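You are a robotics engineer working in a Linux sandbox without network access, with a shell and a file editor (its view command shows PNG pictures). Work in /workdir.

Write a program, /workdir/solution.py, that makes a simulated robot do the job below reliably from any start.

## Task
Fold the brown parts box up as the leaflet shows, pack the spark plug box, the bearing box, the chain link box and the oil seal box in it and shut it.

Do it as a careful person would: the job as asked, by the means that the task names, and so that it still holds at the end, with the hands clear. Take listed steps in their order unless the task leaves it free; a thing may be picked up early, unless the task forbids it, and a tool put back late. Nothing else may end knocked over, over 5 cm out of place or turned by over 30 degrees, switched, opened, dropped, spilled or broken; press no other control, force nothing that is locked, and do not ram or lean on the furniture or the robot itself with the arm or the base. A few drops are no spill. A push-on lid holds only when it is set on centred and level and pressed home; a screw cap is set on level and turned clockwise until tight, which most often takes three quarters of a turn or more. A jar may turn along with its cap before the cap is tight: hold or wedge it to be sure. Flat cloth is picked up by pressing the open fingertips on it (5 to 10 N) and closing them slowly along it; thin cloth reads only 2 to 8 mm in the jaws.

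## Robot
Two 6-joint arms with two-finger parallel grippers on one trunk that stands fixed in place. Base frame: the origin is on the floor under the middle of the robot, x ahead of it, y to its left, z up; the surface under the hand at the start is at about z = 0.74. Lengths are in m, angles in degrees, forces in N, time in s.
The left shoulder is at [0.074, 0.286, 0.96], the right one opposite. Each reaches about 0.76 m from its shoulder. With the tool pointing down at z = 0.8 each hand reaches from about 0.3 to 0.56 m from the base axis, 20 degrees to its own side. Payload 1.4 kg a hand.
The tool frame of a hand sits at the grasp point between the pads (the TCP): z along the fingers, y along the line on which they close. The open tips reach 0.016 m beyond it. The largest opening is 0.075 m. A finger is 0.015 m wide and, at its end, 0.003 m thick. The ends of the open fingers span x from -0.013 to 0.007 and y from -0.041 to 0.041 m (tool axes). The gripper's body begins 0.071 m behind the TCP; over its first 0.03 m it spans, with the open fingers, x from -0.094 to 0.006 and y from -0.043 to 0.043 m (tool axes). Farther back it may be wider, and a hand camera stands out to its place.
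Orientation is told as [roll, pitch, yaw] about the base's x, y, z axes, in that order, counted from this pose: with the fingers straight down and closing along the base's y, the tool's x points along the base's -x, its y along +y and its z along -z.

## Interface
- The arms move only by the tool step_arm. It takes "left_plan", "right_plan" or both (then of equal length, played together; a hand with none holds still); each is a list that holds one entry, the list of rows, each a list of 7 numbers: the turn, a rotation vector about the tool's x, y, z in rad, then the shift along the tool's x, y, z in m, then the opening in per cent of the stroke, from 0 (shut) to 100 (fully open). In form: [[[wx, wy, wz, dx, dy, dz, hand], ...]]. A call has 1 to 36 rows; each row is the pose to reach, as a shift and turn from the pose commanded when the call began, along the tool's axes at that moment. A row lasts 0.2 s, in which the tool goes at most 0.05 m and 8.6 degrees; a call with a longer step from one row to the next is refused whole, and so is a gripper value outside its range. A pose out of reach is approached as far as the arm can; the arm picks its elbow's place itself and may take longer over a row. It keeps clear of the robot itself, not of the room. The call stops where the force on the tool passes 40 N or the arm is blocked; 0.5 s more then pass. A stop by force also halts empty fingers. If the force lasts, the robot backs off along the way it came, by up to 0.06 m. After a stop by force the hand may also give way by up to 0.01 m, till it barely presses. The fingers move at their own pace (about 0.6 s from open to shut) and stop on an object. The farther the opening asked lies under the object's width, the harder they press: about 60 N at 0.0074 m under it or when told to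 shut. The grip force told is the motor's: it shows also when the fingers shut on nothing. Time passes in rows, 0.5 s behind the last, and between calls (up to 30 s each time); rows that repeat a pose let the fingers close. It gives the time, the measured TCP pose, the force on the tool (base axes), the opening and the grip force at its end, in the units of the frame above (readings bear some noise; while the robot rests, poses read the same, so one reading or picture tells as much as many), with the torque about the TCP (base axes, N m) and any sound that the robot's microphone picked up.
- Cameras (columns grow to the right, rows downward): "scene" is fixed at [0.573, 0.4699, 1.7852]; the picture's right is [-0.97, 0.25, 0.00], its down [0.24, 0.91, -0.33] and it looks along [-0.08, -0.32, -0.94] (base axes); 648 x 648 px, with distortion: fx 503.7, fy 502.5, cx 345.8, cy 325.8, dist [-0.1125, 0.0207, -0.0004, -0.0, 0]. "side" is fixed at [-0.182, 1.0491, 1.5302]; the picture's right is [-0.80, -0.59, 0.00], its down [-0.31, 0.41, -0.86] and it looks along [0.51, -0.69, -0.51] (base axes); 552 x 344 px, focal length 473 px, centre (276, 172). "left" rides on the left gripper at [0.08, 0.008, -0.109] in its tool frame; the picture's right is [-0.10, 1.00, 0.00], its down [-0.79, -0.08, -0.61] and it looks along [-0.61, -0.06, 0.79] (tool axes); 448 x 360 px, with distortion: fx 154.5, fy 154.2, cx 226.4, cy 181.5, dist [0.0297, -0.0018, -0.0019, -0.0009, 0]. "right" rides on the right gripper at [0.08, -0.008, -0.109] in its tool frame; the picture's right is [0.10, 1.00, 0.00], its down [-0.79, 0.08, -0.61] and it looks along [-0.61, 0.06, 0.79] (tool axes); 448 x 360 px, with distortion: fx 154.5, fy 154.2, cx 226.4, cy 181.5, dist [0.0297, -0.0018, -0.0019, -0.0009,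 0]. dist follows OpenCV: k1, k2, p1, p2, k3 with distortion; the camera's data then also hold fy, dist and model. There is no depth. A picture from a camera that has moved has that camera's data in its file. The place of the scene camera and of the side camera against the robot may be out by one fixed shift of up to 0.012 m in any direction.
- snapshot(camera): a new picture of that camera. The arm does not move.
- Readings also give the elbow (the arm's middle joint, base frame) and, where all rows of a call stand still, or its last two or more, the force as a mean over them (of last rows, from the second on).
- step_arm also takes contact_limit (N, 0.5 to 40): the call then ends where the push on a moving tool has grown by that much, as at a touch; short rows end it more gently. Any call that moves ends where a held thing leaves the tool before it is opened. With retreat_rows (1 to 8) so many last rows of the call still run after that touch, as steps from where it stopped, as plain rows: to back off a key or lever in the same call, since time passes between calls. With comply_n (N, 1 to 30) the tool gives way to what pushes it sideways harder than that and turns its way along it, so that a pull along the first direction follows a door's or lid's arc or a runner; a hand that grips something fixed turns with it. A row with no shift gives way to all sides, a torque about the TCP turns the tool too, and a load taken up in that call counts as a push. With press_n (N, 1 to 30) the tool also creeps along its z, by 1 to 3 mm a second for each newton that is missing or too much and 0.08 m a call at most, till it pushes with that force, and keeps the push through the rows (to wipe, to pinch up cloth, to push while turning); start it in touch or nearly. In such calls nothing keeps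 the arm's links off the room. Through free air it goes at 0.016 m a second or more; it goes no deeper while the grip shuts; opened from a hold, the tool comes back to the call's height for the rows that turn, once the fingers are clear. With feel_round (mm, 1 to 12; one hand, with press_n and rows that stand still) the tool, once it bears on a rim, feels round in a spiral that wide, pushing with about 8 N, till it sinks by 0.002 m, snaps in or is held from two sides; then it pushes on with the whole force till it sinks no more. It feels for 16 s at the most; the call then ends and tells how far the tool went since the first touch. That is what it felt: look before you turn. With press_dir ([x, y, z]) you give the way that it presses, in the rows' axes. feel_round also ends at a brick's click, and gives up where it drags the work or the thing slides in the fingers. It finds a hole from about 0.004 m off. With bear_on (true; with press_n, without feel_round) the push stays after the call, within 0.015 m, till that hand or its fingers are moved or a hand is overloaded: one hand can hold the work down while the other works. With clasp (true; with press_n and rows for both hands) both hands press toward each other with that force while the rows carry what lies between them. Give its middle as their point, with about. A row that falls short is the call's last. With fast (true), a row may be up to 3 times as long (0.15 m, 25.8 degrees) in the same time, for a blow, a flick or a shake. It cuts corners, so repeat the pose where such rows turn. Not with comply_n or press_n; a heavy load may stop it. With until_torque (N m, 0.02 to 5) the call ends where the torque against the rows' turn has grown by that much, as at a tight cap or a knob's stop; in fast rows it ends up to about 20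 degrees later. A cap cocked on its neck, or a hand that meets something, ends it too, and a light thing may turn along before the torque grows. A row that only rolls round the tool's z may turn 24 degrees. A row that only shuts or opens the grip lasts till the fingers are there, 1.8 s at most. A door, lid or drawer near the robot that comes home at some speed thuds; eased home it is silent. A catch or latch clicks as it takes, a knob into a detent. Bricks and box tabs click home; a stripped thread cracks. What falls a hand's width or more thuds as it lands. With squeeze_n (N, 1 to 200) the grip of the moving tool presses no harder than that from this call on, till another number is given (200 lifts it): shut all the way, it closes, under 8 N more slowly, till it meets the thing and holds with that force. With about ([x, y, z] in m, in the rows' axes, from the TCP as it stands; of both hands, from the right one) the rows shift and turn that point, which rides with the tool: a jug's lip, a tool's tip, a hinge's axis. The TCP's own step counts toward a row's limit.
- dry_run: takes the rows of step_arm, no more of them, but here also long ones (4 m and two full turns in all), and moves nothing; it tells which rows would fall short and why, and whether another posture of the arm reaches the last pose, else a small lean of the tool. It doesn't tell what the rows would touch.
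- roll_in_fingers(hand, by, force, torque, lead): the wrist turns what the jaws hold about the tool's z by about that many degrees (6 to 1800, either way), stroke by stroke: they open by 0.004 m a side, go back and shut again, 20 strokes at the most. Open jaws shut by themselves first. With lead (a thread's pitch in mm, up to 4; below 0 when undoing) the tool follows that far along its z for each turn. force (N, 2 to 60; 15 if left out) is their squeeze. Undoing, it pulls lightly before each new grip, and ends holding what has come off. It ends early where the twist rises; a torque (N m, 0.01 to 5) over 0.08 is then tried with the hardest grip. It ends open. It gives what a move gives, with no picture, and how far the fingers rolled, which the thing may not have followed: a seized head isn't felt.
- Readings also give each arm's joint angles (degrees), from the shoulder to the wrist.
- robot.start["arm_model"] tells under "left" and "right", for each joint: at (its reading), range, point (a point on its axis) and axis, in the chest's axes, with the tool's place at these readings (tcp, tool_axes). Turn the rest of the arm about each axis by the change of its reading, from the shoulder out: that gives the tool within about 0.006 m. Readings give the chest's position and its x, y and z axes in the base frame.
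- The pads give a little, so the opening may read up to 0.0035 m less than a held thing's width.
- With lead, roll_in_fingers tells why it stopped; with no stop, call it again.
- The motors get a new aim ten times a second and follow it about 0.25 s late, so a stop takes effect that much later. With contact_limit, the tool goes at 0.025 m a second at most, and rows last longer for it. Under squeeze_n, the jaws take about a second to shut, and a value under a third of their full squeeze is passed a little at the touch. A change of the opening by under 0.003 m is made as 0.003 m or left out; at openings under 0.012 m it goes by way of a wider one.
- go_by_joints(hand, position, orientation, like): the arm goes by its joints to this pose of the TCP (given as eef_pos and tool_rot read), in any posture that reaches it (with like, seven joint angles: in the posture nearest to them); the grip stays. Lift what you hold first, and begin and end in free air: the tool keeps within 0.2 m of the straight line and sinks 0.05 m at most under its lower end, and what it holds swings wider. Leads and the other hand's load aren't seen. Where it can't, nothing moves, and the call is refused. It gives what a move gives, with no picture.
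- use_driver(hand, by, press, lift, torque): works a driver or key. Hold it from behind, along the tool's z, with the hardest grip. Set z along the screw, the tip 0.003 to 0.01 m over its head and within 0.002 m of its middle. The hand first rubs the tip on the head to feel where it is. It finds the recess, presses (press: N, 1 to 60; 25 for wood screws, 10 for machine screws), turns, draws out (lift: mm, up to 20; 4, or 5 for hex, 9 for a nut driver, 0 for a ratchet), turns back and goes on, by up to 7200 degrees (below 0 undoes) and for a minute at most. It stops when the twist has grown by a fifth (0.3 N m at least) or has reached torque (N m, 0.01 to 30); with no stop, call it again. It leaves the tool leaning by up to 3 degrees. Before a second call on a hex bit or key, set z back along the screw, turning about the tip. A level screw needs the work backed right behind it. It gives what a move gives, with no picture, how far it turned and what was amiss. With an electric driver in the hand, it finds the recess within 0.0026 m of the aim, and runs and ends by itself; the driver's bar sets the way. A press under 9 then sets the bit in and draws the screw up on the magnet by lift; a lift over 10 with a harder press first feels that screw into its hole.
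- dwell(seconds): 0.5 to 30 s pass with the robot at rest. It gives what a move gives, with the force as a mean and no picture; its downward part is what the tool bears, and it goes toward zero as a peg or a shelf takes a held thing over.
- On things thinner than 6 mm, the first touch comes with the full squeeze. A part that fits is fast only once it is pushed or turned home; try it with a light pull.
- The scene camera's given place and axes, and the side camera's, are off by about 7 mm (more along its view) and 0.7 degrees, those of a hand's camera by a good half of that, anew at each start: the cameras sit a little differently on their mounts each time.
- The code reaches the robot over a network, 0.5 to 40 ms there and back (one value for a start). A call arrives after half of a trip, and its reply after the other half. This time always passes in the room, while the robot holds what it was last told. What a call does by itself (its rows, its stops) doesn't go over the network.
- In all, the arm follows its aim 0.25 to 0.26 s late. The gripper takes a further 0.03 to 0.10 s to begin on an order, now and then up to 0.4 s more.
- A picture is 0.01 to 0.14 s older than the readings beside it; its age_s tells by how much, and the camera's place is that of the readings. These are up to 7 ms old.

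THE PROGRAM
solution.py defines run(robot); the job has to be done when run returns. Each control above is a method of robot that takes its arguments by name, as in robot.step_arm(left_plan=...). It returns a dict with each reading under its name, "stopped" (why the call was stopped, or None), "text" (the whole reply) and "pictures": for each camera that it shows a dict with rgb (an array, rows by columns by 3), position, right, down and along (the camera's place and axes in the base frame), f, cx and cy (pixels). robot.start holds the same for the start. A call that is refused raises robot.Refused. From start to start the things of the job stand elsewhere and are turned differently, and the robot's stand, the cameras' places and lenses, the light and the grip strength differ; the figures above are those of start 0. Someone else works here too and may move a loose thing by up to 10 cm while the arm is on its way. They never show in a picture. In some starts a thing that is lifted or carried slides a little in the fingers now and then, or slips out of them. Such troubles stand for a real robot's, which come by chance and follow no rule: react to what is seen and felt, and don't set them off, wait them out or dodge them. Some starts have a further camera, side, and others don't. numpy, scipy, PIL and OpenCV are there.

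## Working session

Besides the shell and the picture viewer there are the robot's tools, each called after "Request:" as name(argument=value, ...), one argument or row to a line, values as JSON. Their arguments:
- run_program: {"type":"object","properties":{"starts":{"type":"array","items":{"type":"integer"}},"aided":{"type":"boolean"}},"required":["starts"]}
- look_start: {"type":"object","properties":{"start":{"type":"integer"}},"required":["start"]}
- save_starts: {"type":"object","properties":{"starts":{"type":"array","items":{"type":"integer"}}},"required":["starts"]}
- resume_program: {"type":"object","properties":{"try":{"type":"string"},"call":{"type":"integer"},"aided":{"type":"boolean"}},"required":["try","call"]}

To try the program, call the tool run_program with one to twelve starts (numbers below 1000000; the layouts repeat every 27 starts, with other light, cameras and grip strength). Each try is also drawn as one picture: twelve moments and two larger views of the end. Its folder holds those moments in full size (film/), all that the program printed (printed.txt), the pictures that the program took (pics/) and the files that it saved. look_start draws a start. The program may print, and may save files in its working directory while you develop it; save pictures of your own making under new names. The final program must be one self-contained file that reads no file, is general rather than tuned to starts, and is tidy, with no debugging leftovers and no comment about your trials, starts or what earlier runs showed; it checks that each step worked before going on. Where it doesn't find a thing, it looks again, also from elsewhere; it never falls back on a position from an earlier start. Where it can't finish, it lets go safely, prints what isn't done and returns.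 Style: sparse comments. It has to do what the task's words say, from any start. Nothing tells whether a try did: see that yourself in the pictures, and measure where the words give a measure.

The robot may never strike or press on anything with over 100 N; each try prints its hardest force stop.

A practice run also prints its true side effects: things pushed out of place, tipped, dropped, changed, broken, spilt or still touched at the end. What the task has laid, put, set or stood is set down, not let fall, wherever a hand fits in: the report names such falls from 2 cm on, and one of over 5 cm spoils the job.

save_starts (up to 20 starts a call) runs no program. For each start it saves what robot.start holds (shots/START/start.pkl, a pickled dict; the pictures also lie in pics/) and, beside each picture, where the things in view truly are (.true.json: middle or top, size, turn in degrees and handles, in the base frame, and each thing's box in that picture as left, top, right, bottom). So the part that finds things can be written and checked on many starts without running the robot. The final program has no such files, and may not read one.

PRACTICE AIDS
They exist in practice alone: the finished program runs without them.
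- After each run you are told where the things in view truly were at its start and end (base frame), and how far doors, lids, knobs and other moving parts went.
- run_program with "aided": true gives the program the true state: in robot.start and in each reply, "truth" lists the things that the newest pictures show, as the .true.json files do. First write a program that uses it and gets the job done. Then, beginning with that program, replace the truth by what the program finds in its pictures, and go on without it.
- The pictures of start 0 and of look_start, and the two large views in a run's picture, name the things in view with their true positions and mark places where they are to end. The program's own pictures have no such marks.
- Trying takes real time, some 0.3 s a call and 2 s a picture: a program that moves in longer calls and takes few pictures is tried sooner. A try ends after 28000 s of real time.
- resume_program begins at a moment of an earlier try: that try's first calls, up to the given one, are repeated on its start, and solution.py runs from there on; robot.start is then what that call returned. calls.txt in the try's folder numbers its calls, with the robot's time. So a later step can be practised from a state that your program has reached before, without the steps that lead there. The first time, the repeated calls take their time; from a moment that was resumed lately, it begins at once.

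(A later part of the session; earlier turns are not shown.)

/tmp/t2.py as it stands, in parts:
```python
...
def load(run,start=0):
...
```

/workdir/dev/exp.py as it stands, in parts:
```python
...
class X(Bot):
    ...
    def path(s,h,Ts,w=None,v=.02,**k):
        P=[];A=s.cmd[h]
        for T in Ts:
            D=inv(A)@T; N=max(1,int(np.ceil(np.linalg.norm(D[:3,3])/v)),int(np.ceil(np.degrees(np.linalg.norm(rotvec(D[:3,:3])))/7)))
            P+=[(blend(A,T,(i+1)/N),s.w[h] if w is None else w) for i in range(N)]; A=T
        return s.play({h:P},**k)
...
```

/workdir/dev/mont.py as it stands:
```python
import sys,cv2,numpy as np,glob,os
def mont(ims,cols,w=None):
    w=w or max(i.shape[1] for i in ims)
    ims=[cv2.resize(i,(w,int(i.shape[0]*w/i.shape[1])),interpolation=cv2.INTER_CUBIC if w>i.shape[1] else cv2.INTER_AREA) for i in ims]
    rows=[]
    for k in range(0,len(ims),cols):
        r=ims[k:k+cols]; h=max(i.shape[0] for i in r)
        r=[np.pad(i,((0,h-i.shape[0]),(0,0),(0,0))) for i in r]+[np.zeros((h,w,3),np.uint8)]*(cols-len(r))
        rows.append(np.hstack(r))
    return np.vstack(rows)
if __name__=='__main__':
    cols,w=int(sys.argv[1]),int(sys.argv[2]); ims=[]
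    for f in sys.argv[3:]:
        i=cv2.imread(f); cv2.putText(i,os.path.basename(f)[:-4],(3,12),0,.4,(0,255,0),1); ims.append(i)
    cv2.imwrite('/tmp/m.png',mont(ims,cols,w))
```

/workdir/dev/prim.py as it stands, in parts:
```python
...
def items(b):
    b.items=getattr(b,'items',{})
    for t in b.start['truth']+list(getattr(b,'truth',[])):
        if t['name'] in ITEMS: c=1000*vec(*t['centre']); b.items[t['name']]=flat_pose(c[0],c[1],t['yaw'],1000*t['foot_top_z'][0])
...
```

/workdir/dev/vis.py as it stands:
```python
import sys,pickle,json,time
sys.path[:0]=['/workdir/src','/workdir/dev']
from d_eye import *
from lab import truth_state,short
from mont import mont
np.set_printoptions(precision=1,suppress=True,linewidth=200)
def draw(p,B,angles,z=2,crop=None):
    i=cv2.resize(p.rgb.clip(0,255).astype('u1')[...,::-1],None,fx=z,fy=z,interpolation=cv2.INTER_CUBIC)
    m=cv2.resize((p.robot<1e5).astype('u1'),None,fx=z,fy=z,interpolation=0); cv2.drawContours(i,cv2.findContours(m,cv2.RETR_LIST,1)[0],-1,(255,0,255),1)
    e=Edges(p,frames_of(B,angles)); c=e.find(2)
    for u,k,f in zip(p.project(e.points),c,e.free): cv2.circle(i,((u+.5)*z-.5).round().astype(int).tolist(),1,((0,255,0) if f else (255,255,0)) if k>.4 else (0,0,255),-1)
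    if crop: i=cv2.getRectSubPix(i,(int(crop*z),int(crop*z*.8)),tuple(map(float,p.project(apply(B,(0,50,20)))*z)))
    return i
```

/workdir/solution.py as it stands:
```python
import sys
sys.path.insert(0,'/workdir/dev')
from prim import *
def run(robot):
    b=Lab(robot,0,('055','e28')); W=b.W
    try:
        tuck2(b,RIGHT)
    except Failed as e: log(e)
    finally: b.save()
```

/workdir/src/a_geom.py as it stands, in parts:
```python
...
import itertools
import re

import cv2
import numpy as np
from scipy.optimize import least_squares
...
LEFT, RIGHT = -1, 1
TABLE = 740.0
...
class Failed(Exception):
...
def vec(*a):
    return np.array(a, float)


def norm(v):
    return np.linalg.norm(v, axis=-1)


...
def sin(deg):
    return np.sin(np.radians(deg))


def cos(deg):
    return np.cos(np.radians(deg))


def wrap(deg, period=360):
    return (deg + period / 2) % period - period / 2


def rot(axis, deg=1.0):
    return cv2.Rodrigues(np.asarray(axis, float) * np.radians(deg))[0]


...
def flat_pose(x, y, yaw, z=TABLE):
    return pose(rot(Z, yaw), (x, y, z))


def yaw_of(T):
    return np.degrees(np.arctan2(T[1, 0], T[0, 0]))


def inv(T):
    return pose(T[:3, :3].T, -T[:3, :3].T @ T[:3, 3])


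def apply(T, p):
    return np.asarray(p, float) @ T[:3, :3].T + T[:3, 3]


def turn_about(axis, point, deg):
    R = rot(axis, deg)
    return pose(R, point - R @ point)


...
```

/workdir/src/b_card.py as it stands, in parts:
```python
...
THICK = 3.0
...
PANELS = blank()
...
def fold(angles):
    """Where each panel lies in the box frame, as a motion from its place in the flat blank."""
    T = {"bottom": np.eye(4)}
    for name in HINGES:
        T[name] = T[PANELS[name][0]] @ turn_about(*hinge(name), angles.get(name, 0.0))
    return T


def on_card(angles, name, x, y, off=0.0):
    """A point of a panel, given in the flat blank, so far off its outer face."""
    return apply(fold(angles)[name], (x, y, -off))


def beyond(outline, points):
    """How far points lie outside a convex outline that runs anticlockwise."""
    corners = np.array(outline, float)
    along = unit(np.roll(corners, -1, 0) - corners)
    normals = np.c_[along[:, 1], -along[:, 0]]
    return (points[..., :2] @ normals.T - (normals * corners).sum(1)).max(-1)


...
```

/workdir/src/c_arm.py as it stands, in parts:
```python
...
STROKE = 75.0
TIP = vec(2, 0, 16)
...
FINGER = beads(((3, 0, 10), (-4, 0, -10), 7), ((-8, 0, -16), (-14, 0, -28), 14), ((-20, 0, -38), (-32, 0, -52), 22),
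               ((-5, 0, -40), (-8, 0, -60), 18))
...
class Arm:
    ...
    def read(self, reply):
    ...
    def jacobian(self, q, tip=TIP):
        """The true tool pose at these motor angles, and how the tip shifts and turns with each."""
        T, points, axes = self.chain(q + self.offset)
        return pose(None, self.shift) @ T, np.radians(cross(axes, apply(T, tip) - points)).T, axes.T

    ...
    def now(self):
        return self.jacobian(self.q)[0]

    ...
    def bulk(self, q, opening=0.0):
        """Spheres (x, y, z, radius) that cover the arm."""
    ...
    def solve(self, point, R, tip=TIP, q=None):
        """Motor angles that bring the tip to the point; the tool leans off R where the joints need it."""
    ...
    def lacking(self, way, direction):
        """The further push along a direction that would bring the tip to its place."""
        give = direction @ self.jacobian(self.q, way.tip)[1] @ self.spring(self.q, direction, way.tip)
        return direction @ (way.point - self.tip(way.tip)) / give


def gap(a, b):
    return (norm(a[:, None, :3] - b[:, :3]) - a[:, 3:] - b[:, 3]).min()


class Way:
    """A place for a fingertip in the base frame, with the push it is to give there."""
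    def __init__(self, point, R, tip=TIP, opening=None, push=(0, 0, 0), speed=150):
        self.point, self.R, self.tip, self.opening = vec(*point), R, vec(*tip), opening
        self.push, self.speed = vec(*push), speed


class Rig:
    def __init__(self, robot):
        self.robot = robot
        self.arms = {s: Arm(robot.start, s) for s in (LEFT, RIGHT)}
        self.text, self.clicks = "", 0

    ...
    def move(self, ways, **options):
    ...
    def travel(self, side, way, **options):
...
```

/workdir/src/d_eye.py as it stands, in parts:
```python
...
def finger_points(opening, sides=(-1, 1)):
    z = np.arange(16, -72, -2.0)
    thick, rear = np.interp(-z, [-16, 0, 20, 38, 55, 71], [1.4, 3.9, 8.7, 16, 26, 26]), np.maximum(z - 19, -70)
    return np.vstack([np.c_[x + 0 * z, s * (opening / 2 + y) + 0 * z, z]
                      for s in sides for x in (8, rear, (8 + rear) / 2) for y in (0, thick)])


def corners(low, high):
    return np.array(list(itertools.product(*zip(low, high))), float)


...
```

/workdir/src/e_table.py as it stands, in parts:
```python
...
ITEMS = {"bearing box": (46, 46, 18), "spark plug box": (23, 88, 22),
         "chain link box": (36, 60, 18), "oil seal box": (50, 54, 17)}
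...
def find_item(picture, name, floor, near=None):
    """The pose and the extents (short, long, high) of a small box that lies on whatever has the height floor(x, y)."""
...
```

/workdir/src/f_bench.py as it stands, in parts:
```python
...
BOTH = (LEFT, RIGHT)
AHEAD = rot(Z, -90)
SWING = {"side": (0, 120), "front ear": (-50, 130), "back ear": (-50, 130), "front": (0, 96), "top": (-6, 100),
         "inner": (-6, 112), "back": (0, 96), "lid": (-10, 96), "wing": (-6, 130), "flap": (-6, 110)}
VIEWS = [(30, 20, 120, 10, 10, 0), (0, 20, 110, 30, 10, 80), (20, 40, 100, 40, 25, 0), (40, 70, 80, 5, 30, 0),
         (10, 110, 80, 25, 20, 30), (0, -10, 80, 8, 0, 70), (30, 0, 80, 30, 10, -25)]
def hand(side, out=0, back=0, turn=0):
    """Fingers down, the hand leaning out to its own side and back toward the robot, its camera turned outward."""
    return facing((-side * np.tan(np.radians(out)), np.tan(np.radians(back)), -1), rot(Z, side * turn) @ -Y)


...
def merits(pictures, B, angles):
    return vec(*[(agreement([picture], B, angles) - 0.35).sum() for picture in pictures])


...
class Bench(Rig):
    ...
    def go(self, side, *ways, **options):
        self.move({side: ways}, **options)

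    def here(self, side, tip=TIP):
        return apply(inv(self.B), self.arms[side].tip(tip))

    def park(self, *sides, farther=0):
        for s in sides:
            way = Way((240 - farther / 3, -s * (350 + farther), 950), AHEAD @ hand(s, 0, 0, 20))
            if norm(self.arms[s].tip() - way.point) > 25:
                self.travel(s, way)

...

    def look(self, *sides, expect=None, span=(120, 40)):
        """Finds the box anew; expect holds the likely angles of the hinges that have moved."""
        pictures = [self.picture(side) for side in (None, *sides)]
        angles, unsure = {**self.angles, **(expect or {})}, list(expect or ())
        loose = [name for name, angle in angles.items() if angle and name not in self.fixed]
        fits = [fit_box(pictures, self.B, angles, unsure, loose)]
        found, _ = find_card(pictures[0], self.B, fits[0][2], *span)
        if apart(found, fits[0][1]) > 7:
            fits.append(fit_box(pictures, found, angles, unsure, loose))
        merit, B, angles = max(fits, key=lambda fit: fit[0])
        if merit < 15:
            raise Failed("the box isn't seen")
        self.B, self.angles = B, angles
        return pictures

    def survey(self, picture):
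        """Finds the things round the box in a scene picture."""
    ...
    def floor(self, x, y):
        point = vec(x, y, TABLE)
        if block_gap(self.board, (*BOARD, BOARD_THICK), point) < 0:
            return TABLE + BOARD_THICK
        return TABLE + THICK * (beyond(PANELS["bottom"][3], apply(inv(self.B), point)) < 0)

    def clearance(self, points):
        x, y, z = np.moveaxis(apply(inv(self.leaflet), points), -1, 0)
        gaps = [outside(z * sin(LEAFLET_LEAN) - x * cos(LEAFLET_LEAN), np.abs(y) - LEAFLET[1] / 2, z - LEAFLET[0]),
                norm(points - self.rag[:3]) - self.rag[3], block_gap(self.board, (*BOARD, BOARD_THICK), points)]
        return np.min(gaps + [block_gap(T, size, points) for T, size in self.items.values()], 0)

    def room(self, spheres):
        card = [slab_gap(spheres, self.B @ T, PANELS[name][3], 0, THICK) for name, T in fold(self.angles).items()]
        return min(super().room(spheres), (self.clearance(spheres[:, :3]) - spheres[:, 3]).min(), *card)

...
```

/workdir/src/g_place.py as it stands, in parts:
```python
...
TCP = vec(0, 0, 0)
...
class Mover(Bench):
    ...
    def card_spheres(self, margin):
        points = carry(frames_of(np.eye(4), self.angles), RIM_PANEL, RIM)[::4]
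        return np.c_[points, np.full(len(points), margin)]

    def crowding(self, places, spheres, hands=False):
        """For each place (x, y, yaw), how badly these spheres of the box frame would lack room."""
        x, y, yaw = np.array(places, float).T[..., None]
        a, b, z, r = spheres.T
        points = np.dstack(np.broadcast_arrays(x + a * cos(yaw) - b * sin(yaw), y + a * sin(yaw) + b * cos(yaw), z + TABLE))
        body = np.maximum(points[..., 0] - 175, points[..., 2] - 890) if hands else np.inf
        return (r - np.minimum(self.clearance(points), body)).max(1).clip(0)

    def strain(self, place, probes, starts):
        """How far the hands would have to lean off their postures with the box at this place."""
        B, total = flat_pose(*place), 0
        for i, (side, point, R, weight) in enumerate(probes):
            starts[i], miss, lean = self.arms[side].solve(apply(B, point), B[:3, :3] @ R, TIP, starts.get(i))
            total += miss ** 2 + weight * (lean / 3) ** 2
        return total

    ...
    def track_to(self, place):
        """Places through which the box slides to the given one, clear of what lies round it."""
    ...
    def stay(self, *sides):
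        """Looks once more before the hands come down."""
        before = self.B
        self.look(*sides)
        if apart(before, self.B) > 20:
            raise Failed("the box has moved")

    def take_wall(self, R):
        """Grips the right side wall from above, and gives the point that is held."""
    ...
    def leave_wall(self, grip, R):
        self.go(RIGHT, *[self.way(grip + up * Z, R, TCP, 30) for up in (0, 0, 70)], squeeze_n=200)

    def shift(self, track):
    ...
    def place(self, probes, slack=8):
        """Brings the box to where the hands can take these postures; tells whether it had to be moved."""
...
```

```bash
cd /workdir; python - <<'E'
p='src/f_bench.py'; s=open(p).read()
s=s.replace('''    def look(self, *sides, expect=None, span=(120, 40)):
        """Finds the box anew; expect holds the likely angles of the hinges that have moved."""
        pictures = [self.picture(side) for side in (None, *sides)]
''','''    def look(self, *sides, expect=None):
        return self.locate([self.picture(side) for side in (None, *sides)], expect)

    def locate(self, pictures, expect=None, span=(120, 40)):
        """Finds the box anew; expect holds the likely angles of the hinges that have moved."""
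''')
open(p,'w').write(s)
E
cat > src/h_fold.py <<'E'
from g_place import *  # build: drop

between = np.interp
FRONT_WORK = [probe for s in BOTH for probe in (
    (s, (s * 160, 0, 3), hand(s, 8), 3), (s, (s * 158, 0, 10), hand(s, 28, 6), 1),
    (s, (s * 10, 0, 3), hand(s, 22, 10), 0.3), (s, (s * 110, -120, 20), hand(s, 32, 15, -10), 0.5))] + [
    (RIGHT, (55, -195, 20), hand(RIGHT, 16, 16, 90), 1), (RIGHT, (55, -40, 20), hand(RIGHT, 16, 3, 90), 3),
    (RIGHT, (96, 0, 15), hand(RIGHT, 0, -3), 1)]
BACK_WORK = [probe for s in BOTH for probe in (
    (s, (s * 110, 125, 20), hand(s, 32), 0.5), (s, (s * 55, 80, 33), hand(s, 8), 0.5),
    (s, (s * 35, -30, 3), hand(s, 18, 10), 0.3))] + [
    (RIGHT, (96, 0, 15), hand(RIGHT, 0, 40), 1), (RIGHT, (96, 35, 65), hand(RIGHT, 0, -10), 1),
    (RIGHT, (-55, 22, 10), hand(RIGHT, 20, 0, 90), 3), (RIGHT, (-35, -32, 10), hand(RIGHT, 20, 0, 90), 3),
    (RIGHT, (150, 205, 20), hand(RIGHT, 48, 12), 0.3)]


def touch(angles, name, x, y, R, tip=TIP, opening=0):
    """Where the tip is when the fingers touch a panel's outer face at (x, y), and the way they push."""
    T = fold(angles)[name]
    point = apply(T, (x, y, 0))
    fingers = apply(inv(T), (finger_points(opening) - tip) @ R.T + point)
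    return point - T[:3, 2] * fingers[beyond(PANELS[name][3], fingers) < 0.5, 2].max(initial=0), T[:3, 2]


class Folder(Mover):
    """Puts the walls up. Each crease is bent well past its angle, because the card springs back."""

    def pushing(self, angles, name, x, y, R, force, gap=0, speed=70):
        point, normal = touch({**self.angles, **angles}, name, x, y, R)
        point -= gap * normal
        return self.way((*point[:2], max(point[2], 3)), R, opening=0, push=force * normal, speed=speed)

    def hold(self, side, point, R, push):
        """One hand holds the box down while the other, already near its work, looks at it."""
        point = vec(*point)
        self.travel(side, self.way(point - 70 * R[:, 2], R, opening=0))
        self.stay(-side)
        self.go(side, self.way(point - 8 * R[:, 2], R), self.way(point, R, speed=40),
                self.way(point, R, push=push[2] * Z), self.way(point, R, push=push))

    def back_off(self, side, by=85):
        T = self.arms[side].jacobian(self.arms[side].goal)[0]
        self.go(side, *[Way(apply(T, TIP) - d * T[:3, 2], T[:3, :3]) for d in (0, by)])

    def start_side(self, s):
        """Pries a flat side up by pushing hard on its edge, so that friction lifts it."""
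        R, u, root = hand(s, 8), s * X, vec(s * 96.5, 0, 0)
        tip = TIP + (0, 15 * np.sign(R[:, 1] @ u), 0)

        def at(reach, up, push=(0, 0, 0), speed=150):
            return self.way(root + reach * u + up * Z, R, tip, 30, push, speed)

        self.go(s, at(61, 20), at(60, 6, speed=50), at(60, 0, -7 * Z, 25), at(51.5, 0, -7 * u - 4 * Z, 20), at(51.5, 0, -3 * u - 12 * Z))
        z = self.here(s, tip)[2]
        ways = [at(51.5, z, -26 * u - 14 * Z)]
        for a in range(0, 41, 5):
            push = -26 * min(1, 1.3 - a / 70) * (u * cos(a / 2) + Z * sin(a / 2)) + min(2.5, a / 5) * (Z * cos(a) - u * sin(a))
            ways.append(at(51.5 * cos(a), z + 51.5 * sin(a), push, 20))
        self.go(s, *ways)
        x, _, z = self.here(s, tip) - root
        self.go(s, at(s * x, z), at(s * x + 4, z + 2), at(62, 0.7 * z))

    def fold_side(self, s):
        name, R = ("side", s), hand(s, 28, 6)
        self.place(FRONT_WORK)
        self.travel(s, self.way((s * 170, 0, 70), hand(s, 8), opening=30))
        self.hold(-s, (-s * 10, 0, 3), hand(-s, 22, 10), (s * 8, 0, -33))
        for _ in range(3):
            if self.angles[name] < 9:
                self.start_side(s)
                self.look(s, expect={name: 15})
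        if self.angles[name] < 9:
            raise Failed("the side won't come off the table")
        first = max(20, int(self.angles[name]))
        self.go(s, self.way((s * 160, 0, 22), R, opening=0), self.way((s * 156, 0, 8), R),
                *[self.pushing({name: a}, name, s * 138, 0, R, 4, speed=50) for a in (*range(first, 178, 10), 178, 178, 178)])
        self.go(s, *[self.pushing({name: a}, name, s * 140, 0, R, 0) for a in (120, 100, 80, 65)], self.way((s * 140, 0, 80), R))
        self.back_off(-s)
        self.look(s, expect={name: 85, ("front ear", s): -35, ("back ear", s): -35})

    def fold_ear(self, name):
        s, front = name[1], name[0] == "front ear"

        def at(a, force=1.2, speed=70):
            marks = (0, 45, 90, 150)
            R = hand(s, between(a, marks, (32, 20, 8, 3)))
            if front:
                R = hand(s, between(a, marks, (32, 25, 12, 5)), between(a, (0, 45, 110, 150), (15, 28, 28, 15)),
                         between(a, (0, 60, 120), (-10, -30, 0)))
            y = between(a, (30, 90), (120, 113))
            return self.pushing({name: a}, name, s * between(a, (30, 90), (113, 128)), -y if front else y, R, force, speed=speed)

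        self.place(*((FRONT_WORK, 40) if front else (BACK_WORK,)))
        first = min(self.angles[name], 75) - 15
        self.travel(s, at(first, 0).backed(70))
        self.hold(-s, (-s * 35, 45 if front else -30, 3), hand(-s, 18, 10), (0, 0, -15))
        self.go(s, at(first, 0, 120), *[at(a) for a in (*np.arange(first + 15, 155, 15), 160, 160, 160)])
        ways = [at(a, 0, 100) for a in range(145, 60, -15)]
        self.go(s, *ways, ways[-1].moved(60 * Z))
        self.back_off(-s)
        self.look(s, expect={name: 88})

    def tip_over(self, name):
        """Tips the box on the hinge of a flat wall, so that the table gives the crease its first bend."""
        sense, angle, R = (-1, 60, hand(RIGHT, 0, -3)) if name == "front" else (1, 50, hand(RIGHT, 0, 40))
        self.park(LEFT)
        grip = self.take_wall(R)

        def at(a, down):
            T = turn_about(-sense * X, sense * 71.6 * Y, a)
            return self.way(apply(T, grip), T[:3, :3] @ R, TCP, push=-down * Z)

        self.go(RIGHT, *[at(a, 3) for a in np.linspace(0, angle, 8)[1:]])
        self.go(RIGHT, *[at(a, 1) for a in np.linspace(angle, 0, 8)[1:]])
        self.leave_wall(grip, R)
        self.look(RIGHT, expect={name: 16})
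        if self.angles[name] < 8:
            raise Failed(f"the {name} wall stays flat")

    def roll_front(self):
        """Stands the front wall up, rolls it over the ears and pinches its tabs home."""
        s, x, R = RIGHT, 55, hand(RIGHT, 16, 3, 90)
        self.place(FRONT_WORK, 40)
        if self.angles["front"] < 8:
            self.tip_over("front")

        def edge(a, force=3, off=0, up=0):
            R, down = hand(s, 16, between(a, (40, 90), (16, 3)), 90), between(a, (15, 90), (12, 18))
            point = on_card({**self.angles, "front": a}, "inner", x, -184) + down * R[:, 2] + (0, -off - 1.5 - 0.12 * down, up)
            return self.way(point, R, opening=0, push=force * vec(0, 1, cos(a)), speed=70)

        def inner_tip(opening):
            return TIP + (0, np.sign(R[1, 1]) * (opening / 2 + 0.7), 0)

        def over(a, force):
            top, opening = between(a, (0, 40, 90), (0, 26, 72)), min(60, 10 + a)
            point, normal = touch({"front": 88, "top": top, "inner": a - top}, "inner", x, -167.4, R, inner_tip(opening), opening)
            return self.way(point, R, inner_tip(opening), opening, force * normal, 60)

        def down(a):
            along, normal = vec(0, sin(a), cos(a)), vec(0, cos(a), -sin(a))
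            point = (x, -65, 53) + 44 * along - 1.5 * normal
            opening = np.clip(point[1] + 79, 12, 60)
            return self.way(point, R, inner_tip(opening), opening, 4 * normal + 3 * along, 50)

        self.travel(s, edge(self.angles["front"], 0, 12, 55))
        self.hold(LEFT, (-36, 20, 3), hand(LEFT, 22, 10), (0, 0, -30))
        first = self.angles["front"]
        self.go(s, edge(first, 0, 12, 30), edge(first, 0, 12), *map(edge, np.linspace(first, 90, 9)))
        self.go(s, *[over(a, 3) for a in (30, 45, 60, 60)], *[over(a, 4) for a in (75, 88, 88)])
        self.go(s, *map(down, (90, 105, 120, 135, 135, 150, 160, 160, 170, 180)))
        clicks = self.clicks
        for rock in (0, 6, -6, -12, -16, 0, 10, -8, -15, -20):
            self.go(s, *[self.way((x, -68.5, 10), rot(X, rock) @ R, opening=0)] * 4)
            if self.clicks > clicks:
                break
        self.go(s, *[self.way((x, -68.5, 10), rot(X, rock) @ R, opening=30)] * 2, self.way((x, -68, 25), R), self.way((x, -68, 95), R))
        self.back_off(LEFT)
        self.look(s, expect={"front": 90, "top": 80, "inner": 100})
        if self.angles["front"] < 82 or self.angles["top"] + self.angles["inner"] < 165:
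            raise Failed("the front wall's tabs aren't home")
        self.go(s, self.way((40, -67, 80), R, opening=0), self.way((40, -67, 60), R), self.way((40, -67, 55), R, speed=40),
                *[self.way((40, -67, 55), R, push=-26 * Z)] * 2)
        self.back_off(s, 50)
        self.fixed = {"front", "top", "inner", *itertools.product(("side", "front ear"), BOTH)}
        self.angles.update(dict.fromkeys(self.fixed, 90.0))

    def raise_back(self):
        s, R = RIGHT, hand(RIGHT, 48, 12)

        def at(a, force, lid=0, gap=0):
            return self.pushing({"back": a, "lid": lid}, ("wing", s), 116, 212, R, force, gap, 100)

        self.place(BACK_WORK, 30)
        if self.angles["back"] < 8:
            self.tip_over("back")
        outward = self.B[:3, 0]
        self.travel(s, at(self.angles["back"], 0, gap=6).moved(40 * outward + 50 * Z))
        self.hold(LEFT, (-35, -35, 3), hand(LEFT, 22, 15, 45), (0, 0, -18))
        first = self.angles["back"]
        under = at(first, 0, gap=6)
        self.go(s, under.moved(32 * outward), under, *[at(a, 2.5) for a in np.linspace(first, 90, 9)], at(90, 2.5, 8))
        self.look(s, expect={"back": 88, "lid": 6})
        raised = self.angles["back"] > 70
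        ways = [at(a, 0) for a in (80, 65, 50, 35)]
        self.go(s, *ways, ways[-1].moved(45 * outward))
        self.back_off(LEFT)
        self.look(s, expect={"back": 14, "lid": 0})
        self.raised = raised
E
cat > src/i_shut.py <<'E'
from h_fold import *  # build: drop

SLOTS = {"bearing box": (-55, 22), "spark plug box": (-35, -32), "chain link box": (8, 41), "oil seal box": (50, -19)}
LID_WORK = [probe for s in BOTH for probe in (
    (s, (s * 160, 205, 20), hand(s, 42, 20), 0.5), (s, (s * 124, 205, 4), hand(s, 42, 20), 0.5),
    (s, (0, 175, 3), hand(s, 28, 22), 0.5))] + [
    (RIGHT, (58, 294, 4), hand(RIGHT, 55, 22), 0.5), (RIGHT, (110, 294, 20), hand(RIGHT, 55, 22), 0.5)]
SHUT_WORK = [(RIGHT, (118, 200, 15), hand(RIGHT, 55, 15), 0.5), (RIGHT, (25, 38, 78), hand(RIGHT, 38), 1),
             (LEFT, (-97, -45, 52), hand(LEFT, 55, 10), 1), (LEFT, (0, -100, 80), hand(LEFT, 35, 20, 90), 1)]


def footprint(T, size):
    return apply(T, corners((-size[0] / 2, -size[1] / 2, 0), (size[0] / 2, size[1] / 2, 0)))


class Packer(Folder):
    def grasp_for(self, T, size):
        """The tool's axes in an item's frame that the arm reaches best, both there and in the box."""
        arm, options = self.arms[RIGHT], []
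        for turn in range(0, 360, 90 if size[1] - size[0] < 1 else 180):
            for lean in (20, 10, 0):
                R = rot(Z, turn - 90) @ hand(RIGHT, lean, 0, 90)
                _, miss, off = arm.solve(apply(T, 7 * Z), T[:3, :3] @ R)
                options.append((3 * miss + off + abs(lean - 18) * 0.15, R, lean))
        return min(options, key=lambda option: option[0])[1:]

    def pack(self, name):
        s, arm = RIGHT, self.arms[RIGHT]
        self.place(BACK_WORK, 30)
        self.park(LEFT)
        if name not in self.items:
            raise Failed(f"the {name} isn't seen")
        for _ in range(4):
            T, size = self.items[name]
            R, lean = self.grasp_for(T, size)
            self.travel(s, Way(apply(T, 65 * Z), T[:3, :3] @ R, opening=min(STROKE, size[0] + 24)))
            self.items[name] = find_item(self.picture(s), name, self.floor, T[:3, 3])
            if not self.items[name]:
                del self.items[name]
                raise Failed(f"the {name} isn't where it was")
            if norm(self.items[name][0][:3, 3] - T[:3, 3]) < 15:
                break
        T, size = self.items.pop(name)
        R, lean = self.grasp_for(T, size)
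        grip = Way(apply(T, 7 * Z), T[:3, :3] @ R, speed=60)
        self.go(s, grip.moved(30 * Z), grip)
        grip.opening = 0
        self.go(s, *[grip] * 6, squeeze_n=12)
        if abs(arm.width - size[0] + 1) > 5:
            raise Failed(f"the {name} isn't in the fingers")
        self.carrying = True
        self.go(s, grip.moved(65 * Z), carrying=True)
        slot = self.way((*SLOTS[name], 10), hand(s, lean, 0, 90))
        self.travel(s, slot.moved(70 * Z), carrying=True)
        self.stay(s)
        if abs(arm.width - size[0] + 1) > 5:
            raise Failed(f"the {name} has left the fingers")

        def at(up, **options):
            return self.way((*SLOTS[name], 10 + up), hand(s, lean, 0, 90), **options)

        self.go(s, at(60), at(15), at(0, speed=40), at(0, push=-3 * Z), carrying=True)
        self.carrying = False
        self.go(s, *[at(0, opening=arm.width + 9)] * 3, at(75, speed=100))
        self.go(s, at(75, opening=STROKE), squeeze_n=200)
        self.items[name] = find_item(self.picture(s), name, self.floor, slot.point)
        self.note_packed()

    def note_packed(self):
        """Counts the items as packed that lie in the box, clear of where the wings and the flap come down."""
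        for name, item in list(self.items.items()):
            if item:
                x, y, _ = apply(inv(self.B), footprint(*item)).T
                if np.abs(x).max() < 87 and -54 < y.min() and y.max() < 68:
                    self.packed.add(name)
            if not item or name in self.packed:
                del self.items[name]

    def follow(self, side, at, legs, force, most):
        """Pushes along legs of angles, each time as much harder as the tip had lagged behind."""
        for leg in legs:
            self.go(side, *[at(a, force) for a in leg])
            way = at(leg[-1], 1)
            force = np.clip(force + 0.8 * self.arms[side].lacking(way, way.push), 0.1, most)

    def hoist(self):
        """Swings the lid up by its flap, so that it stays off the table for a finger to get under it."""
        s, R, outward = RIGHT, hand(RIGHT, 52, 15), self.B[:3, 0]

        def at(a, force=0, gap=0):
            return self.pushing({"back": a}, "flap", 58, 280, R, force, gap, 90)

        self.park(LEFT)
        self.travel(s, at(self.angles["back"], gap=12).moved(45 * outward + 15 * Z))
        self.stay(s)
        first = self.angles["back"]
        self.go(s, at(first, gap=12).moved(45 * outward), at(first, gap=8), at(first), *[at(a, 1.5) for a in np.linspace(first + 5, 60, 7)])
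        self.go(s, *map(at, (50, 40, 30, 19)), at(19, gap=12), at(19, gap=12).moved(45 * outward))
        self.look(s, expect={"back": 12})
        if self.angles["back"] < 7:
            raise Failed("the lid stays on the table")

    def crease(self, name):
        """One hand presses the lid flat while the other bends the flap or a wing over."""
        s = RIGHT if name == "flap" else name[1]
        if name == "flap":
            x, y, legs = 58, 294, [(40, 50, 60), (70, 80, 90), (100, 110), (120, 120)]
        else:
            x, y, legs = s * 124, 205, [(40, 50, 60), (70, 85, 100), (115, 130, 145), (160, 170, 176)]

        def at(a, force):
            R = hand(s, between(a, (30, 120), (42, 25)), 20)
            if name == "flap":
                R = hand(s, between(a, (30, 90), (55, 45)), between(a, (0, 60), (22, 12)))
            return self.pushing({"back": 0, "lid": 0, name: a}, name, x, y, R, force)

        def press(a, up=0, force=0):
            return self.way(on_card({"back": a}, "lid", 0, 170, -THICK - up), hand(-s, 28, 22), opening=0, push=-force * Z, speed=80)

        self.place(LID_WORK, 8 if name == "flap" else 30)
        if self.angles["back"] < 7:
            self.hoist()
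        outward = s * self.B[:3, 0]
        self.travel(s, at(0, 0).moved(max(38, 112 - abs(x)) * outward + 20 * Z))
        self.travel(-s, press(self.angles["back"], 45))
        self.stay(s)
        first = self.angles["back"]
        self.move({s: [at(0, 0).moved(30 * outward + 6 * Z), at(0, 0).moved(Z)], -s: [press(first, 25), press(first, 10)]})
        self.go(-s, *map(press, np.linspace(first, 0, 5)), press(0, force=18))
        self.follow(s, at, legs, 5, 14)
        most = legs[-1][-1]
        if name != "flap":
            self.go(s, *[at(most, 14)] * 2)
        ways = [at(a, 0) for a in range(most - 15, int(0.55 * most - 25), -15)]
        self.go(s, *ways, ways[-1].moved(40 * outward + 30 * Z))
        self.go(-s, press(0), press(0, 70))
        self.look(s, expect={name: 0.59 * most - 9, "back": 3})

    def shut(self):
        """One hand brings the lid over, the other tucks the flap in behind the front wall."""
        s, wall = RIGHT, vec(-87, -45, 52)
        Rw, Rf = hand(LEFT, 55, 10), hand(LEFT, 35, 20, 90)

        def raising(a, force, gap=0):
            R = hand(s, between(a, (90, 152, 175), (55, 38, 15)), between(a, (10, 80), (15, 0)))
            return self.pushing({"back": min(a, 90), "lid": max(a - 90, 0)}, "lid", between(a, (80, 120), (78, 35)), 207.7, R, force, gap, 80)

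        def lid(ajar, force, along=0, reach=45, gap=0, speed=60):
            way = self.pushing({"back": 87, "lid": 93 - ajar}, "lid", 25, 122.7 + reach, hand(s, 38), force, gap, speed)
            way.push = way.push + along * self.B[:3, 1]
            return way

        def flap(ajar, a, force, gap=0, up=0):
            way = self.pushing({"back": 86, "lid": 94 - ajar, "flap": a}, "flap", 0, 288, Rf, force, gap, 60)
            way.push = way.push + up * Z
            return way

        self.place(SHUT_WORK, 2)
        if self.angles["back"] < 7:
            self.hoist()
        self.travel(s, raising(self.angles["back"], 0, 4).moved(45 * self.B[:3, 0] + 15 * Z))
        self.travel(LEFT, self.way(wall + (-10, 0, 30), Rw, opening=0))
        self.stay(s)
        first = self.angles["back"]
        self.go(LEFT, self.way(wall + 3 * Z, Rw, speed=60), self.way(wall, Rw, push=-22 * Z))
        self.go(s, raising(first, 0, 4).moved(40 * self.B[:3, 0]), raising(first, 0, 4), *[raising(a, 1.5) for a in np.linspace(first, 90, 8)],
                *[raising(a, 2.5) for a in (100, 110, 120, 130)])
        self.follow(s, raising, [(138, 145), (152,)], 3, 8)
        self.go(s, *[lid(29, 150 / r, 80 / r, r) for r in (75, 60, 45)], lid(29, 3.5, -1))
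        self.go(LEFT, self.way(wall, Rw), self.way(wall + (-45, -15, 20), Rw))
        self.look(*BOTH, expect={"back": 90, "lid": 58})
        ajar, rest = 180 - self.angles["back"] - self.angles["lid"], self.angles["flap"]
        self.travel(LEFT, flap(ajar, rest, 0, 20))
        self.go(LEFT, flap(ajar, rest, 0, 2))
        self.move({s: [lid(29, f, -g) for f, g in ((3.5, 1), (4.5, 2), (6.5, 3), (8, 3.5))],
                   LEFT: [flap(ajar + k, a, 2 + k, up=0.4 * k) for k, a in enumerate((75, 87, 98, 106))]})
        self.note("flap in")  # build: drop
        self.move({s: [lid(24, 11, -3, speed=20), lid(19, 14, -3, speed=20)], LEFT: [flap(25, 106, 5), flap(20, 105, 5)]})
        self.note("e20")  # build: drop
        self.go(s, lid(12, 18, -2, speed=20))
        self.note("pressed")  # build: drop
        point = self.here(LEFT)
        self.move({s: [lid(12, 10)] * 2, LEFT: [self.way(point + (0, -22, 5), Rf), self.way(point + (-10, -22, 45), Rf)]})
        self.go(s, lid(4, 0), lid(4, 0, gap=15), lid(4, 0, gap=70))
        self.park(*BOTH)
        self.inspect({"back": 89, "lid": 92, "flap": 86})
E
cat > src/j_run.py <<'E'
from i_shut import *  # build: drop

SIDE_NAMES = {LEFT: "left", RIGHT: "right"}


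class Job(Packer):
    sighted = calibrated = raised = carrying = False

    def first_sight(self):
        self.park(*BOTH)
        self.locate([self.picture()], span=((170, 250), 180))
        self.calibrate(VIEWS[:3])
        self.sighted = True

    def prepare(self):
        self.place(FRONT_WORK)
        self.calibrate(VIEWS)
        self.calibrated = True

    def steps(self):
        """Each step of the job: its name, whether it is done, and how it is done."""
        def folded(name, least):
            return self.angles[name] > least

        def ears(end):
            return [(f"fold the {SIDE_NAMES[s]} {end} ear", folded((end + " ear", s), 74), self.fold_ear, (end + " ear", s)) for s in BOTH]

        return [("find the blank", self.sighted, self.first_sight), ("lay the blank ready", self.calibrated, self.prepare),
                *[(f"fold the {SIDE_NAMES[s]} side", folded(("side", s), 72), self.fold_side, s) for s in (RIGHT, LEFT)],
                *ears("front"), ("lock the front wall", bool(self.fixed), self.roll_front),
                *ears("back"), ("raise the back wall", self.raised, self.raise_back),
                *[(f"pack the {name}", name in self.packed, self.pack, name) for name in SLOTS],
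                ("fold the lid's flap", folded("flap", 50), self.crease, "flap"),
                *[(f"fold the {SIDE_NAMES[s]} wing", folded(("wing", s), 82), self.crease, ("wing", s)) for s in (RIGHT, LEFT)],
                ("shut the lid", self.angles["back"] + self.angles["lid"] > 174, self.shut)]

    def inspect(self, expect):
        """Looks at the box with the arms out of the way, and then with each hand from above."""
        pictures = self.locate([self.picture()], expect)
        for s in BOTH:
            way = self.way((s * 55, 0, 150), hand(s, 8, 5, 80), opening=STROKE)
            q, miss, _ = self.arms[s].solve(way.point, way.R)
            if self.sighted and miss < 3 and self.room(self.arms[s].bulk(q, STROKE)) > 20:
                self.travel(s, way)
                pictures.append(self.picture(s))
                self.park(s)
        return self.locate(pictures, {name: self.angles[name] for name in expect})

    def withdraw(self, side):
        """Sets down what the hand carries, lets go and draws back."""
        arm = self.arms[side]
        way = Way(arm.tip(), arm.now[:3, :3], speed=80)
        if self.carrying and side == RIGHT and arm.width > 10:
            way = way.moved((self.floor(*way.point[:2]) + 8 - way.point[2]) * Z)
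            self.carrying = False
            self.go(side, way)
        if way.point[2] < TABLE + 160:
            way.opening = arm.width + 14 if arm.width > arm.opening + 1.5 else None
            self.go(side, way, way, way.backed(45), way.backed(45).moved(45 * Z))
        self.go(side, Way(arm.tip(), arm.now[:3, :3]), squeeze_n=200)

    def clear_hands(self):
        for action in (self.withdraw, self.park):
            for side, _ in itertools.product((RIGHT, LEFT), range(1)):
                with suppress(Failed):
                    action(side)
        self.carrying = False

    def recover(self):
        self.clear_hands()
        pictures = self.inspect({name: angle for name, angle in self.angles.items() if name not in self.fixed and self.calibrated})
        self.survey(pictures[0])
        self.note_packed()

    def work(self):
        """Does the first step that isn't done until all are; gives the names of those left undone."""
        tries, troubled = Counter(), False
        while True:
            left = [step for step in self.steps() if not step[1]]
            if not left or tries[left[0][0]] >= 4:
                return [step[0] for step in left]
            name, _, action, *arguments = left[0]
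            tries[name] += 1
            try:
                self.begin(name)  # build: drop
                if troubled:
                    self.recover()
                    troubled = False
                else:
                    action(*arguments)
            except Failed as trouble:
                print(f"{name}: {trouble}")
                troubled = True


def run(robot):
    job = Job(robot)
    undone = job.work()
    job.clear_hands()
    if undone:
        print("Not done:", "; ".join(undone))
E
python - <<'E'
p='/workdir/src/c_arm.py'; s=open(p).read()
s=s.replace('''        self.push, self.speed = vec(*push), speed
''','''        self.push, self.speed = vec(*push), speed

    def moved(self, by):
        return Way(self.point + by, self.R, self.tip, self.opening)

    def backed(self, by):
        return self.moved(-by * self.R[:, 2])
''')
open(p,'w').write(s)
p='/workdir/src/a_geom.py'; s=open(p).read()
s=s.replace("import re\n","import re\nfrom collections import Counter\nfrom contextlib import suppress\n")
open(p,'w').write(s)
E
cat > dev/build.py <<'E'
import glob,re,sys
def build(keep=False):
    out=[]
    for f in sorted(glob.glob('/workdir/src/*.py')):
        L=[l for l in open(f) if '# build: drop' not in l or (keep and not l.startswith('from '))]
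        out.append(''.join(L).strip('\n'))
    return '\n\n\n'.join(out)+'\n'
if __name__=='__main__':
    mode=sys.argv[1] if len(sys.argv)>1 else 'final'
    s=build(mode!='final')
    if mode!='final': s+=f'\n\nARGS={sys.argv[2:]!r}\n'+open('/workdir/dev/harness.py').read()
    open('/workdir/solution.py','w').write(s); compile(s,'solution.py','exec'); print(mode,len(s.splitlines()),'lines')
E
cat > dev/harness.py <<'E'
import sys,pickle,builtins,os,glob,time,traceback
np.set_printoptions(precision=1,suppress=True,linewidth=200)
NAMES={'inner wall':'inner','wall top':'top','front wall':'front','back wall':'back','lid':'lid','lid flap':'flap'}
for _s,_n in ((LEFT,'left'),(RIGHT,'right')):
    NAMES.update({_n+' side':('side',_s),_n+' front ear':('front ear',_s),_n+' back ear':('back ear',_s),_n+' lid wing':('wing',_s)})
def short(k): return k if isinstance(k,str) else 'LR'[k[1]>0]+''.join(w[0] for w in k[0].split())
def log(*a):
    with open('log.txt','a') as f: builtins.print(*a,file=f)
def print(*a): log('!!',*a); builtins.print(*a)
class Stop(Exception): pass
class Dev(Job):
    def __init__(s,robot):
        s.n=0; s.clock=0; s.true={}; s.fresh=set(); s.TB=None; s.pics=[]; s.titems={}; s.step=''; s.peak=0
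        s.eat(robot.start.get('truth')); super().__init__(robot)
    def eat(s,truth):
        for t in truth or []:
            if 'now' in t: k=NAMES[t['name'][16:]]; s.true[k]=t['now']; s.fresh.add(k)
            if t['name']=='brown parts box': s.TB=flat_pose(*1000*vec(*t['centre'][:2]),t['yaw'],1000*t['centre'][2]-1.5)
            if t['name'] in ITEMS: s.titems[t['name']]=flat_pose(*1000*vec(*t['centre'][:2]),t['yaw'],1000*t['foot_top_z'][0])
    def call(s,c,**k):
        s.n+=1; r=super().call(c,**k); s.clock=r.get('clock',s.clock)
        if c=='snapshot': s.eat(r.get('truth'))
        if c=='step_arm':
            x=[l for l in r['text'].split('\n') if not l.startswith(('left_','right_','clock','chest','left joints','right joints'))]
            if x: log('   #',s.n,x,[a.force.round() for a in s.arms.values()])
            F=max(norm(a.force) for a in s.arms.values())
            if 'trace' in ARGS: log('     ',s.n,*[f'{a.name[0]} goal{apply(inv(s.B)@a.jacobian(a.goal)[0],TIP)} tip{s.here(k)} F{(a.force@s.B[:3,:3]).round()} w{a.width:.1f}' for k,a in s.arms.items() if a.name+'_plan' in s.last])
        return r
    def picture(s,side=None,data=None):
        p=super().picture(side,data)
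        s.pics.append(dict(n=s.n,side=side,data={**p.data,'rgb':cv2.imencode('.png',p.data['rgb'])[1]},T=p.T,slack=p.slack,pivot=p.pivot,mask=cv2.imencode('.png',(p.robot/8).clip(0,255).astype('u1'))[1],
                           step=s.step,true=dict(s.true),TB=s.TB,titems=dict(s.titems),B=getattr(s,'B',None),angles=dict(s.angles)))
        p.rec=s.pics[-1]; return p
    def state(s):
        o=f'box({s.B[0,3]:.0f},{s.B[1,3]:.0f},{yaw_of(s.B):.0f})'
        if s.TB is not None: D=inv(s.TB)@s.B; o+=f' err({D[0,3]:.0f},{D[1,3]:.0f},{yaw_of(D):.1f})'
        for k,a in s.angles.items():
            t=s.true.get(k) if k in s.fresh else None
            if (k not in s.fixed and (abs(a)>2.5 or abs(t or 0)>2.5)) or (k in s.fixed and t is not None and abs(t-a)>3): o+=f' {short(k)}={a:.0f}'+(f'/{t:.0f}' if t is not None else '')
        s.fresh=set(); return o
    def locate(s,pictures,expect=None,**k):
        who=[f.function for f in __import__('inspect').stack()[1:4] if f.function not in('look','locate')][0]
        try: return super().locate(pictures,expect,**k)
        finally:
            for p in pictures: p.rec.update(fitB=s.B,fitA=dict(s.angles),fitT=p.T,expect=expect)
            log(f' {s.n} {who}',s.state(),'m',*merits(pictures,s.B,s.angles).round().astype(int),*[p.change[3:].round().astype(int) for p in pictures[1:]])
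    def note(s,tag,cams=('left','right')):
        if 'notes' not in ARGS or s.TB is None: return
        for c in cams: s.picture(dict(left=LEFT,right=RIGHT,scene=None)[c])
        log(f' {s.n} <{tag}>',*[f'{short(k)}={s.true[k]:.0f}' for k in s.fresh if abs(s.true[k])>2 and abs(s.true[k]-90)>3],*[f'{a.name[0]}{s.here(k).round()}F{(a.force@s.B[:3,:3]).round()}' for k,a in s.arms.items() if a.tip()[2]<900]); s.fresh=set()
    def calibrate(s,v):
        try: super().calibrate(v)
        finally: log('  calib',*[f'{a.offset} {a.shift.round()}' for a in s.arms.values()],s.state(),'items',len(s.items))
    def sight(s,side):
        p=super().sight(side)
        if not p: log('   no sight',s.n,side)
        return p
    def better_place(s,*a):
        t=time.process_time(); r=super().better_place(*a)
        if r is not None: log('   place',r,f'{time.process_time()-t:.1f}s')
        return r
    def route(s,side,way):
        r=super().route(side,way)
        if s.least>6: log('   route short',s.n,side,round(s.least))
        return r
    def plan(s,side,ways):
        a=s.arms[side]; q=a.goal; E=[]
        for w in ways: q,m,e=a.solve(w.point,w.R,w.tip,q); E.append(round(e))
        if max(E)>8: log('   lean off',s.n,a.name,max(E))
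        return super().plan(side,ways)
    def play(s,plans,**o):
        s.last=[s.arms[k].name+'_plan' for k in plans]
        n=max(map(len,plans.values())); Q=lambda k,i: plans[k][min(i,len(plans[k])-1)][0] if k in plans else s.arms[k].q
        I=range(0,n,2); g=[gap(s.arms[-1].bulk(Q(-1,i)),s.arms[1].bulk(Q(1,i))) for i in I]
        if min(g)<20: log(f'   gap {min(g):.0f} call {s.n+1}')
        for k in plans:
            S=np.vstack([s.arms[k].bulk(r[0])[2*len(FINGER):] for r in plans[k][::3]]); c=(s.clearance(S[:,:3])-S[:,3]).min()
            if c<3: log(f'   near things {c:.0f} call {s.n+1}')
        super().play(plans,**o)
    def note_packed(s):
        for n,i in s.items.items():
            if i and n in s.titems and s.TB is not None:
                D=inv(s.B)@i[0]; E=inv(s.TB)@s.titems[n]
                if norm(D[:2,3])<130: log('   item',n,D[:3,3].round(),round(wrap(yaw_of(D),180)),'true',E[:3,3].round(),round(wrap(yaw_of(E),180)))
            if not i: log('   item unseen',n)
        super().note_packed()
    def begin(s,name):
        s.step=name; log(f'{s.n} t={s.clock:.0f} cpu={time.process_time()-T0:.0f} {name.upper()}')
        pickle.dump({k:(v if k!='arms' else {j:a.__dict__ for j,a in v.items()}) for k,v in s.__dict__.items() if k not in('robot','pics')},open(f'ck_{s.n}.pkl','wb'))
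        if any(a.startswith('stop=') and a[5:] in name for a in ARGS): raise Stop
T0=time.process_time()
def run(robot):
    global T0; T0=time.process_time()
    ck=[a[3:] for a in ARGS if a.startswith('ck=')]
    if ck:
        job=Dev.__new__(Dev); d=pickle.load(open(f'/workdir/runs/{ck[0]}.pkl','rb')); job.__dict__.update(d); job.robot=robot; job.pics=[]; job.arms={}
        for j,a in d['arms'].items(): job.arms[j]=Arm.__new__(Arm); job.arms[j].__dict__.update(a)
    else: job=Dev(robot)
    try:
        undone=job.work(); job.clear_hands(); log('END',job.n,f't={job.clock:.0f}','undone',undone[:1])
    except Stop: pass
    except Exception: log(traceback.format_exc()); raise
    finally: pickle.dump(job.pics,open('pics.pkl','wb'))
E
python dev/build.py dev stop=side; python - <<'E'
import sys; sys.path.insert(0,'/workdir')
import pickle,time,os
os.chdir('/tmp')
import solution as S
class R: start=pickle.load(open('/workdir/shots/2/start.pkl','rb'))
t=time.time(); j=S.Dev(R); print(j.state(),time.time()-t); t=time.time(); p=j.better_place(S.FRONT_WORK,8); print(p,time.time()-t); t=time.time(); print(j.track_to(p),time.time()-t)
E
```

```text
dev 1773 lines
box(544,142,30) 1.5449426174163818
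[355.  52. -60.] 6.703922748565674
[[543.5 142.   30. ]
 [530.9 146.   24. ]
 [518.4 150.   18. ]
 [505.8 144.   12. ]
 [493.2 138.    6. ]
 [480.7 142.    0. ]
 [468.1 146.   -6. ]
 [455.5 150.  -12. ]
 [443.  144.  -18. ]
 [430.4 138.  -24. ]
 [417.8 132.  -30. ]
 [405.3 116.  -36. ]
 [392.7 100.  -42. ]
 [380.1  84.  -48. ]
 [367.6  68.  -54. ]
 [355.   52.  -60. ]] 0.8335230350494385
```

```bash
cd /workdir; wc -l src/*.py | tail -1; cat > /tmp/t10.py <<'E'
import sys; sys.path.insert(0,'/workdir/dev')
from vis import *
from j_run import *
L=pickle.load(open('/workdir/dev/layouts.pkl','rb'))
UP={('side',s):90 for s in BOTH}; UP.update({(k,s):90 for s in BOTH for k in('front ear','back ear')},front=90,top=90,inner=90)
for s in map(int,sys.argv[1:]):
    class Rb: start=pickle.load(open(f'/workdir/shots/{s}/start.pkl','rb'))
    b=Job.__new__(Job); Rig.__init__(b,Rb); l=L[s]; b.B=l['B']; b.angles={}; b.board,b.leaflet,b.rag,b.edge=l['board'],l['leaflet'],l['rag'],l['edge']
    b.items={n:r for n,r in l['items'].items() if r}; t=time.time(); o=[]
    for t_ in l['truth']:
        if t_['name']=='order board': b.board=flat_pose(*1000*vec(*t_['centre'][:2]),t_['yaw'])
    def ph(P,A,m,tag,tr=0):
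        b.angles=A; p=b.better_place(P,m)
        if p is None: o.append(f'{tag} stay'); p=(*b.B[:2,3],yaw_of(b.B))
        else:
            o.append(f'{tag}({p[0]:.0f},{p[1]:.0f},{p[2]:.0f})'); T=b.track_to(p); c=b.crowding(T[1:],b.card_spheres(0)).max()
            if c>0: o.append(f'LACK{c:.0f}')
        o.append(f's{b.strain(p,P,{}):.0f}'); b.B=flat_pose(*p)
    ph(FRONT_WORK,{},8,'front'); ph(BACK_WORK,UP,8,'back'); b.items={}; ph(LID_WORK,{**UP,'back':13},8,'lid'); ph(SHUT_WORK,{**UP,'back':13,'flap':64,('wing',1):90,('wing',-1):90},2,'shut')
    print(s,*o,round(time.time()-t),flush=True)
E
python /tmp/t10.py $(seq 0 2 26) > /tmp/o1 & python /tmp/t10.py $(seq 1 2 26) > /tmp/o2; wait; sort -n /tmp/o1 /tmp/o2
```

```text
 1667 total
0 front(460,28,-90) s0 back(385,-4,-90) s0 lid(325,-4,-90) s0 shut(385,-4,-90) s0 4
1 front(460,60,-90) s0 back(385,-4,-90) s0 lid(295,12,-90) s0 shut(385,-4,-90) s0 4
2 front(475,124,-100) s3 back(370,76,-90) s0 lid(325,92,-90) s0 shut(370,68,-90) s0 7
3 front(460,84,-90) s0 back(385,36,-90) s0 lid(325,44,-90) s0 shut(385,36,-90) s0 3
4 front(460,84,-90) s0 back(385,44,-90) s0 lid(325,44,-90) s0 shut(385,44,-90) s0 4
5 front(460,220,-100) s41 back(355,156,-80) s42 lid(295,172,-90) s0 shut(385,164,-90) s0 8
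6 front(460,92,-90) s1 back(385,52,-90) s0 lid(325,68,-90) s0 shut(385,52,-90) s0 3
7 front(460,140,-90) s9 back(370,92,-90) s0 lid(325,100,-90) s0 shut(400,92,-90) s0 4
8 front(355,60,-60) s13 back(385,20,-90) s0 lid(325,20,-90) s0 shut(385,20,-90) s0 8
9 front(385,-4,-70) s0 back(385,36,-90) s0 lid(370,60,-100) s0 shut stay s0 9
10 front(460,108,-90) s3 back(385,60,-90) s0 lid(325,76,-90) s0 shut(385,60,-90) s0 5
11 front(460,4,-90) s0 back(385,-4,-90) s0 lid(325,-4,-90) s0 shut(385,-4,-90) s0 4
12 front(460,92,-90) s1 back(385,12,-90) s0 lid(325,12,-90) s0 shut(385,12,-90) s0 4
13 front(385,-4,-70) s0 back(385,20,-90) s0 lid(370,60,-100) s0 shut stay s0 8
14 front(460,20,-90) s0 back(385,-4,-90) s0 lid(325,-4,-90) s0 shut(385,-4,-90) s0 4
15 front(475,124,-100) s3 back(385,60,-90) s0 lid(325,68,-90) s0 shut(385,60,-90) s0 5
16 front(460,28,-90) s0 back(385,4,-90) s0 lid(370,20,-100) s0 shut stay s0 4
17 front(460,100,-90) s2 back(385,76,-90) s0 lid(325,84,-90) s0 shut(385,36,-90) s0 5
18 front(385,-4,-70) s0 back(385,-4,-90) s0 lid(370,20,-100) s0 shut stay s0 9
19 front(460,-4,-90) s0 back(385,-4,-90) s0 lid(325,-4,-90) s0 shut(385,-4,-90) s0 3
20 front(475,156,-100) s10 back(370,108,-90) s1 lid(325,108,-90) s1 shut(385,108,-90) s0 7
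21 front(475,148,-100) s8 back(370,116,-90) s2 lid(370,116,-100) s1 shut stay s0 7
22 front(475,172,-100) s15 back(370,116,-90) s2 lid(310,124,-90) s0 shut(385,108,-90) s0 6
23 front(460,68,-90) s0 back(385,12,-90) s0 lid(325,-4,-90) s0 shut(385,12,-90) s0 4
24 front(460,180,-90) s23 back(370,124,-90) s6 lid(310,132,-90) s0 shut(400,124,-90) s0 5
25 front(475,124,-100) s3 back(385,60,-90) s0 lid(325,84,-90) s0 shut(385,60,-90) s0 4
26 front(460,188,-90) s27 back(355,148,-80) s31 lid(325,188,-100) s0 shut(385,124,-90) s0 9
```

```bash
cd /workdir; python dev/build.py dev "stop=back ear"
```

```text
dev 1773 lines
```

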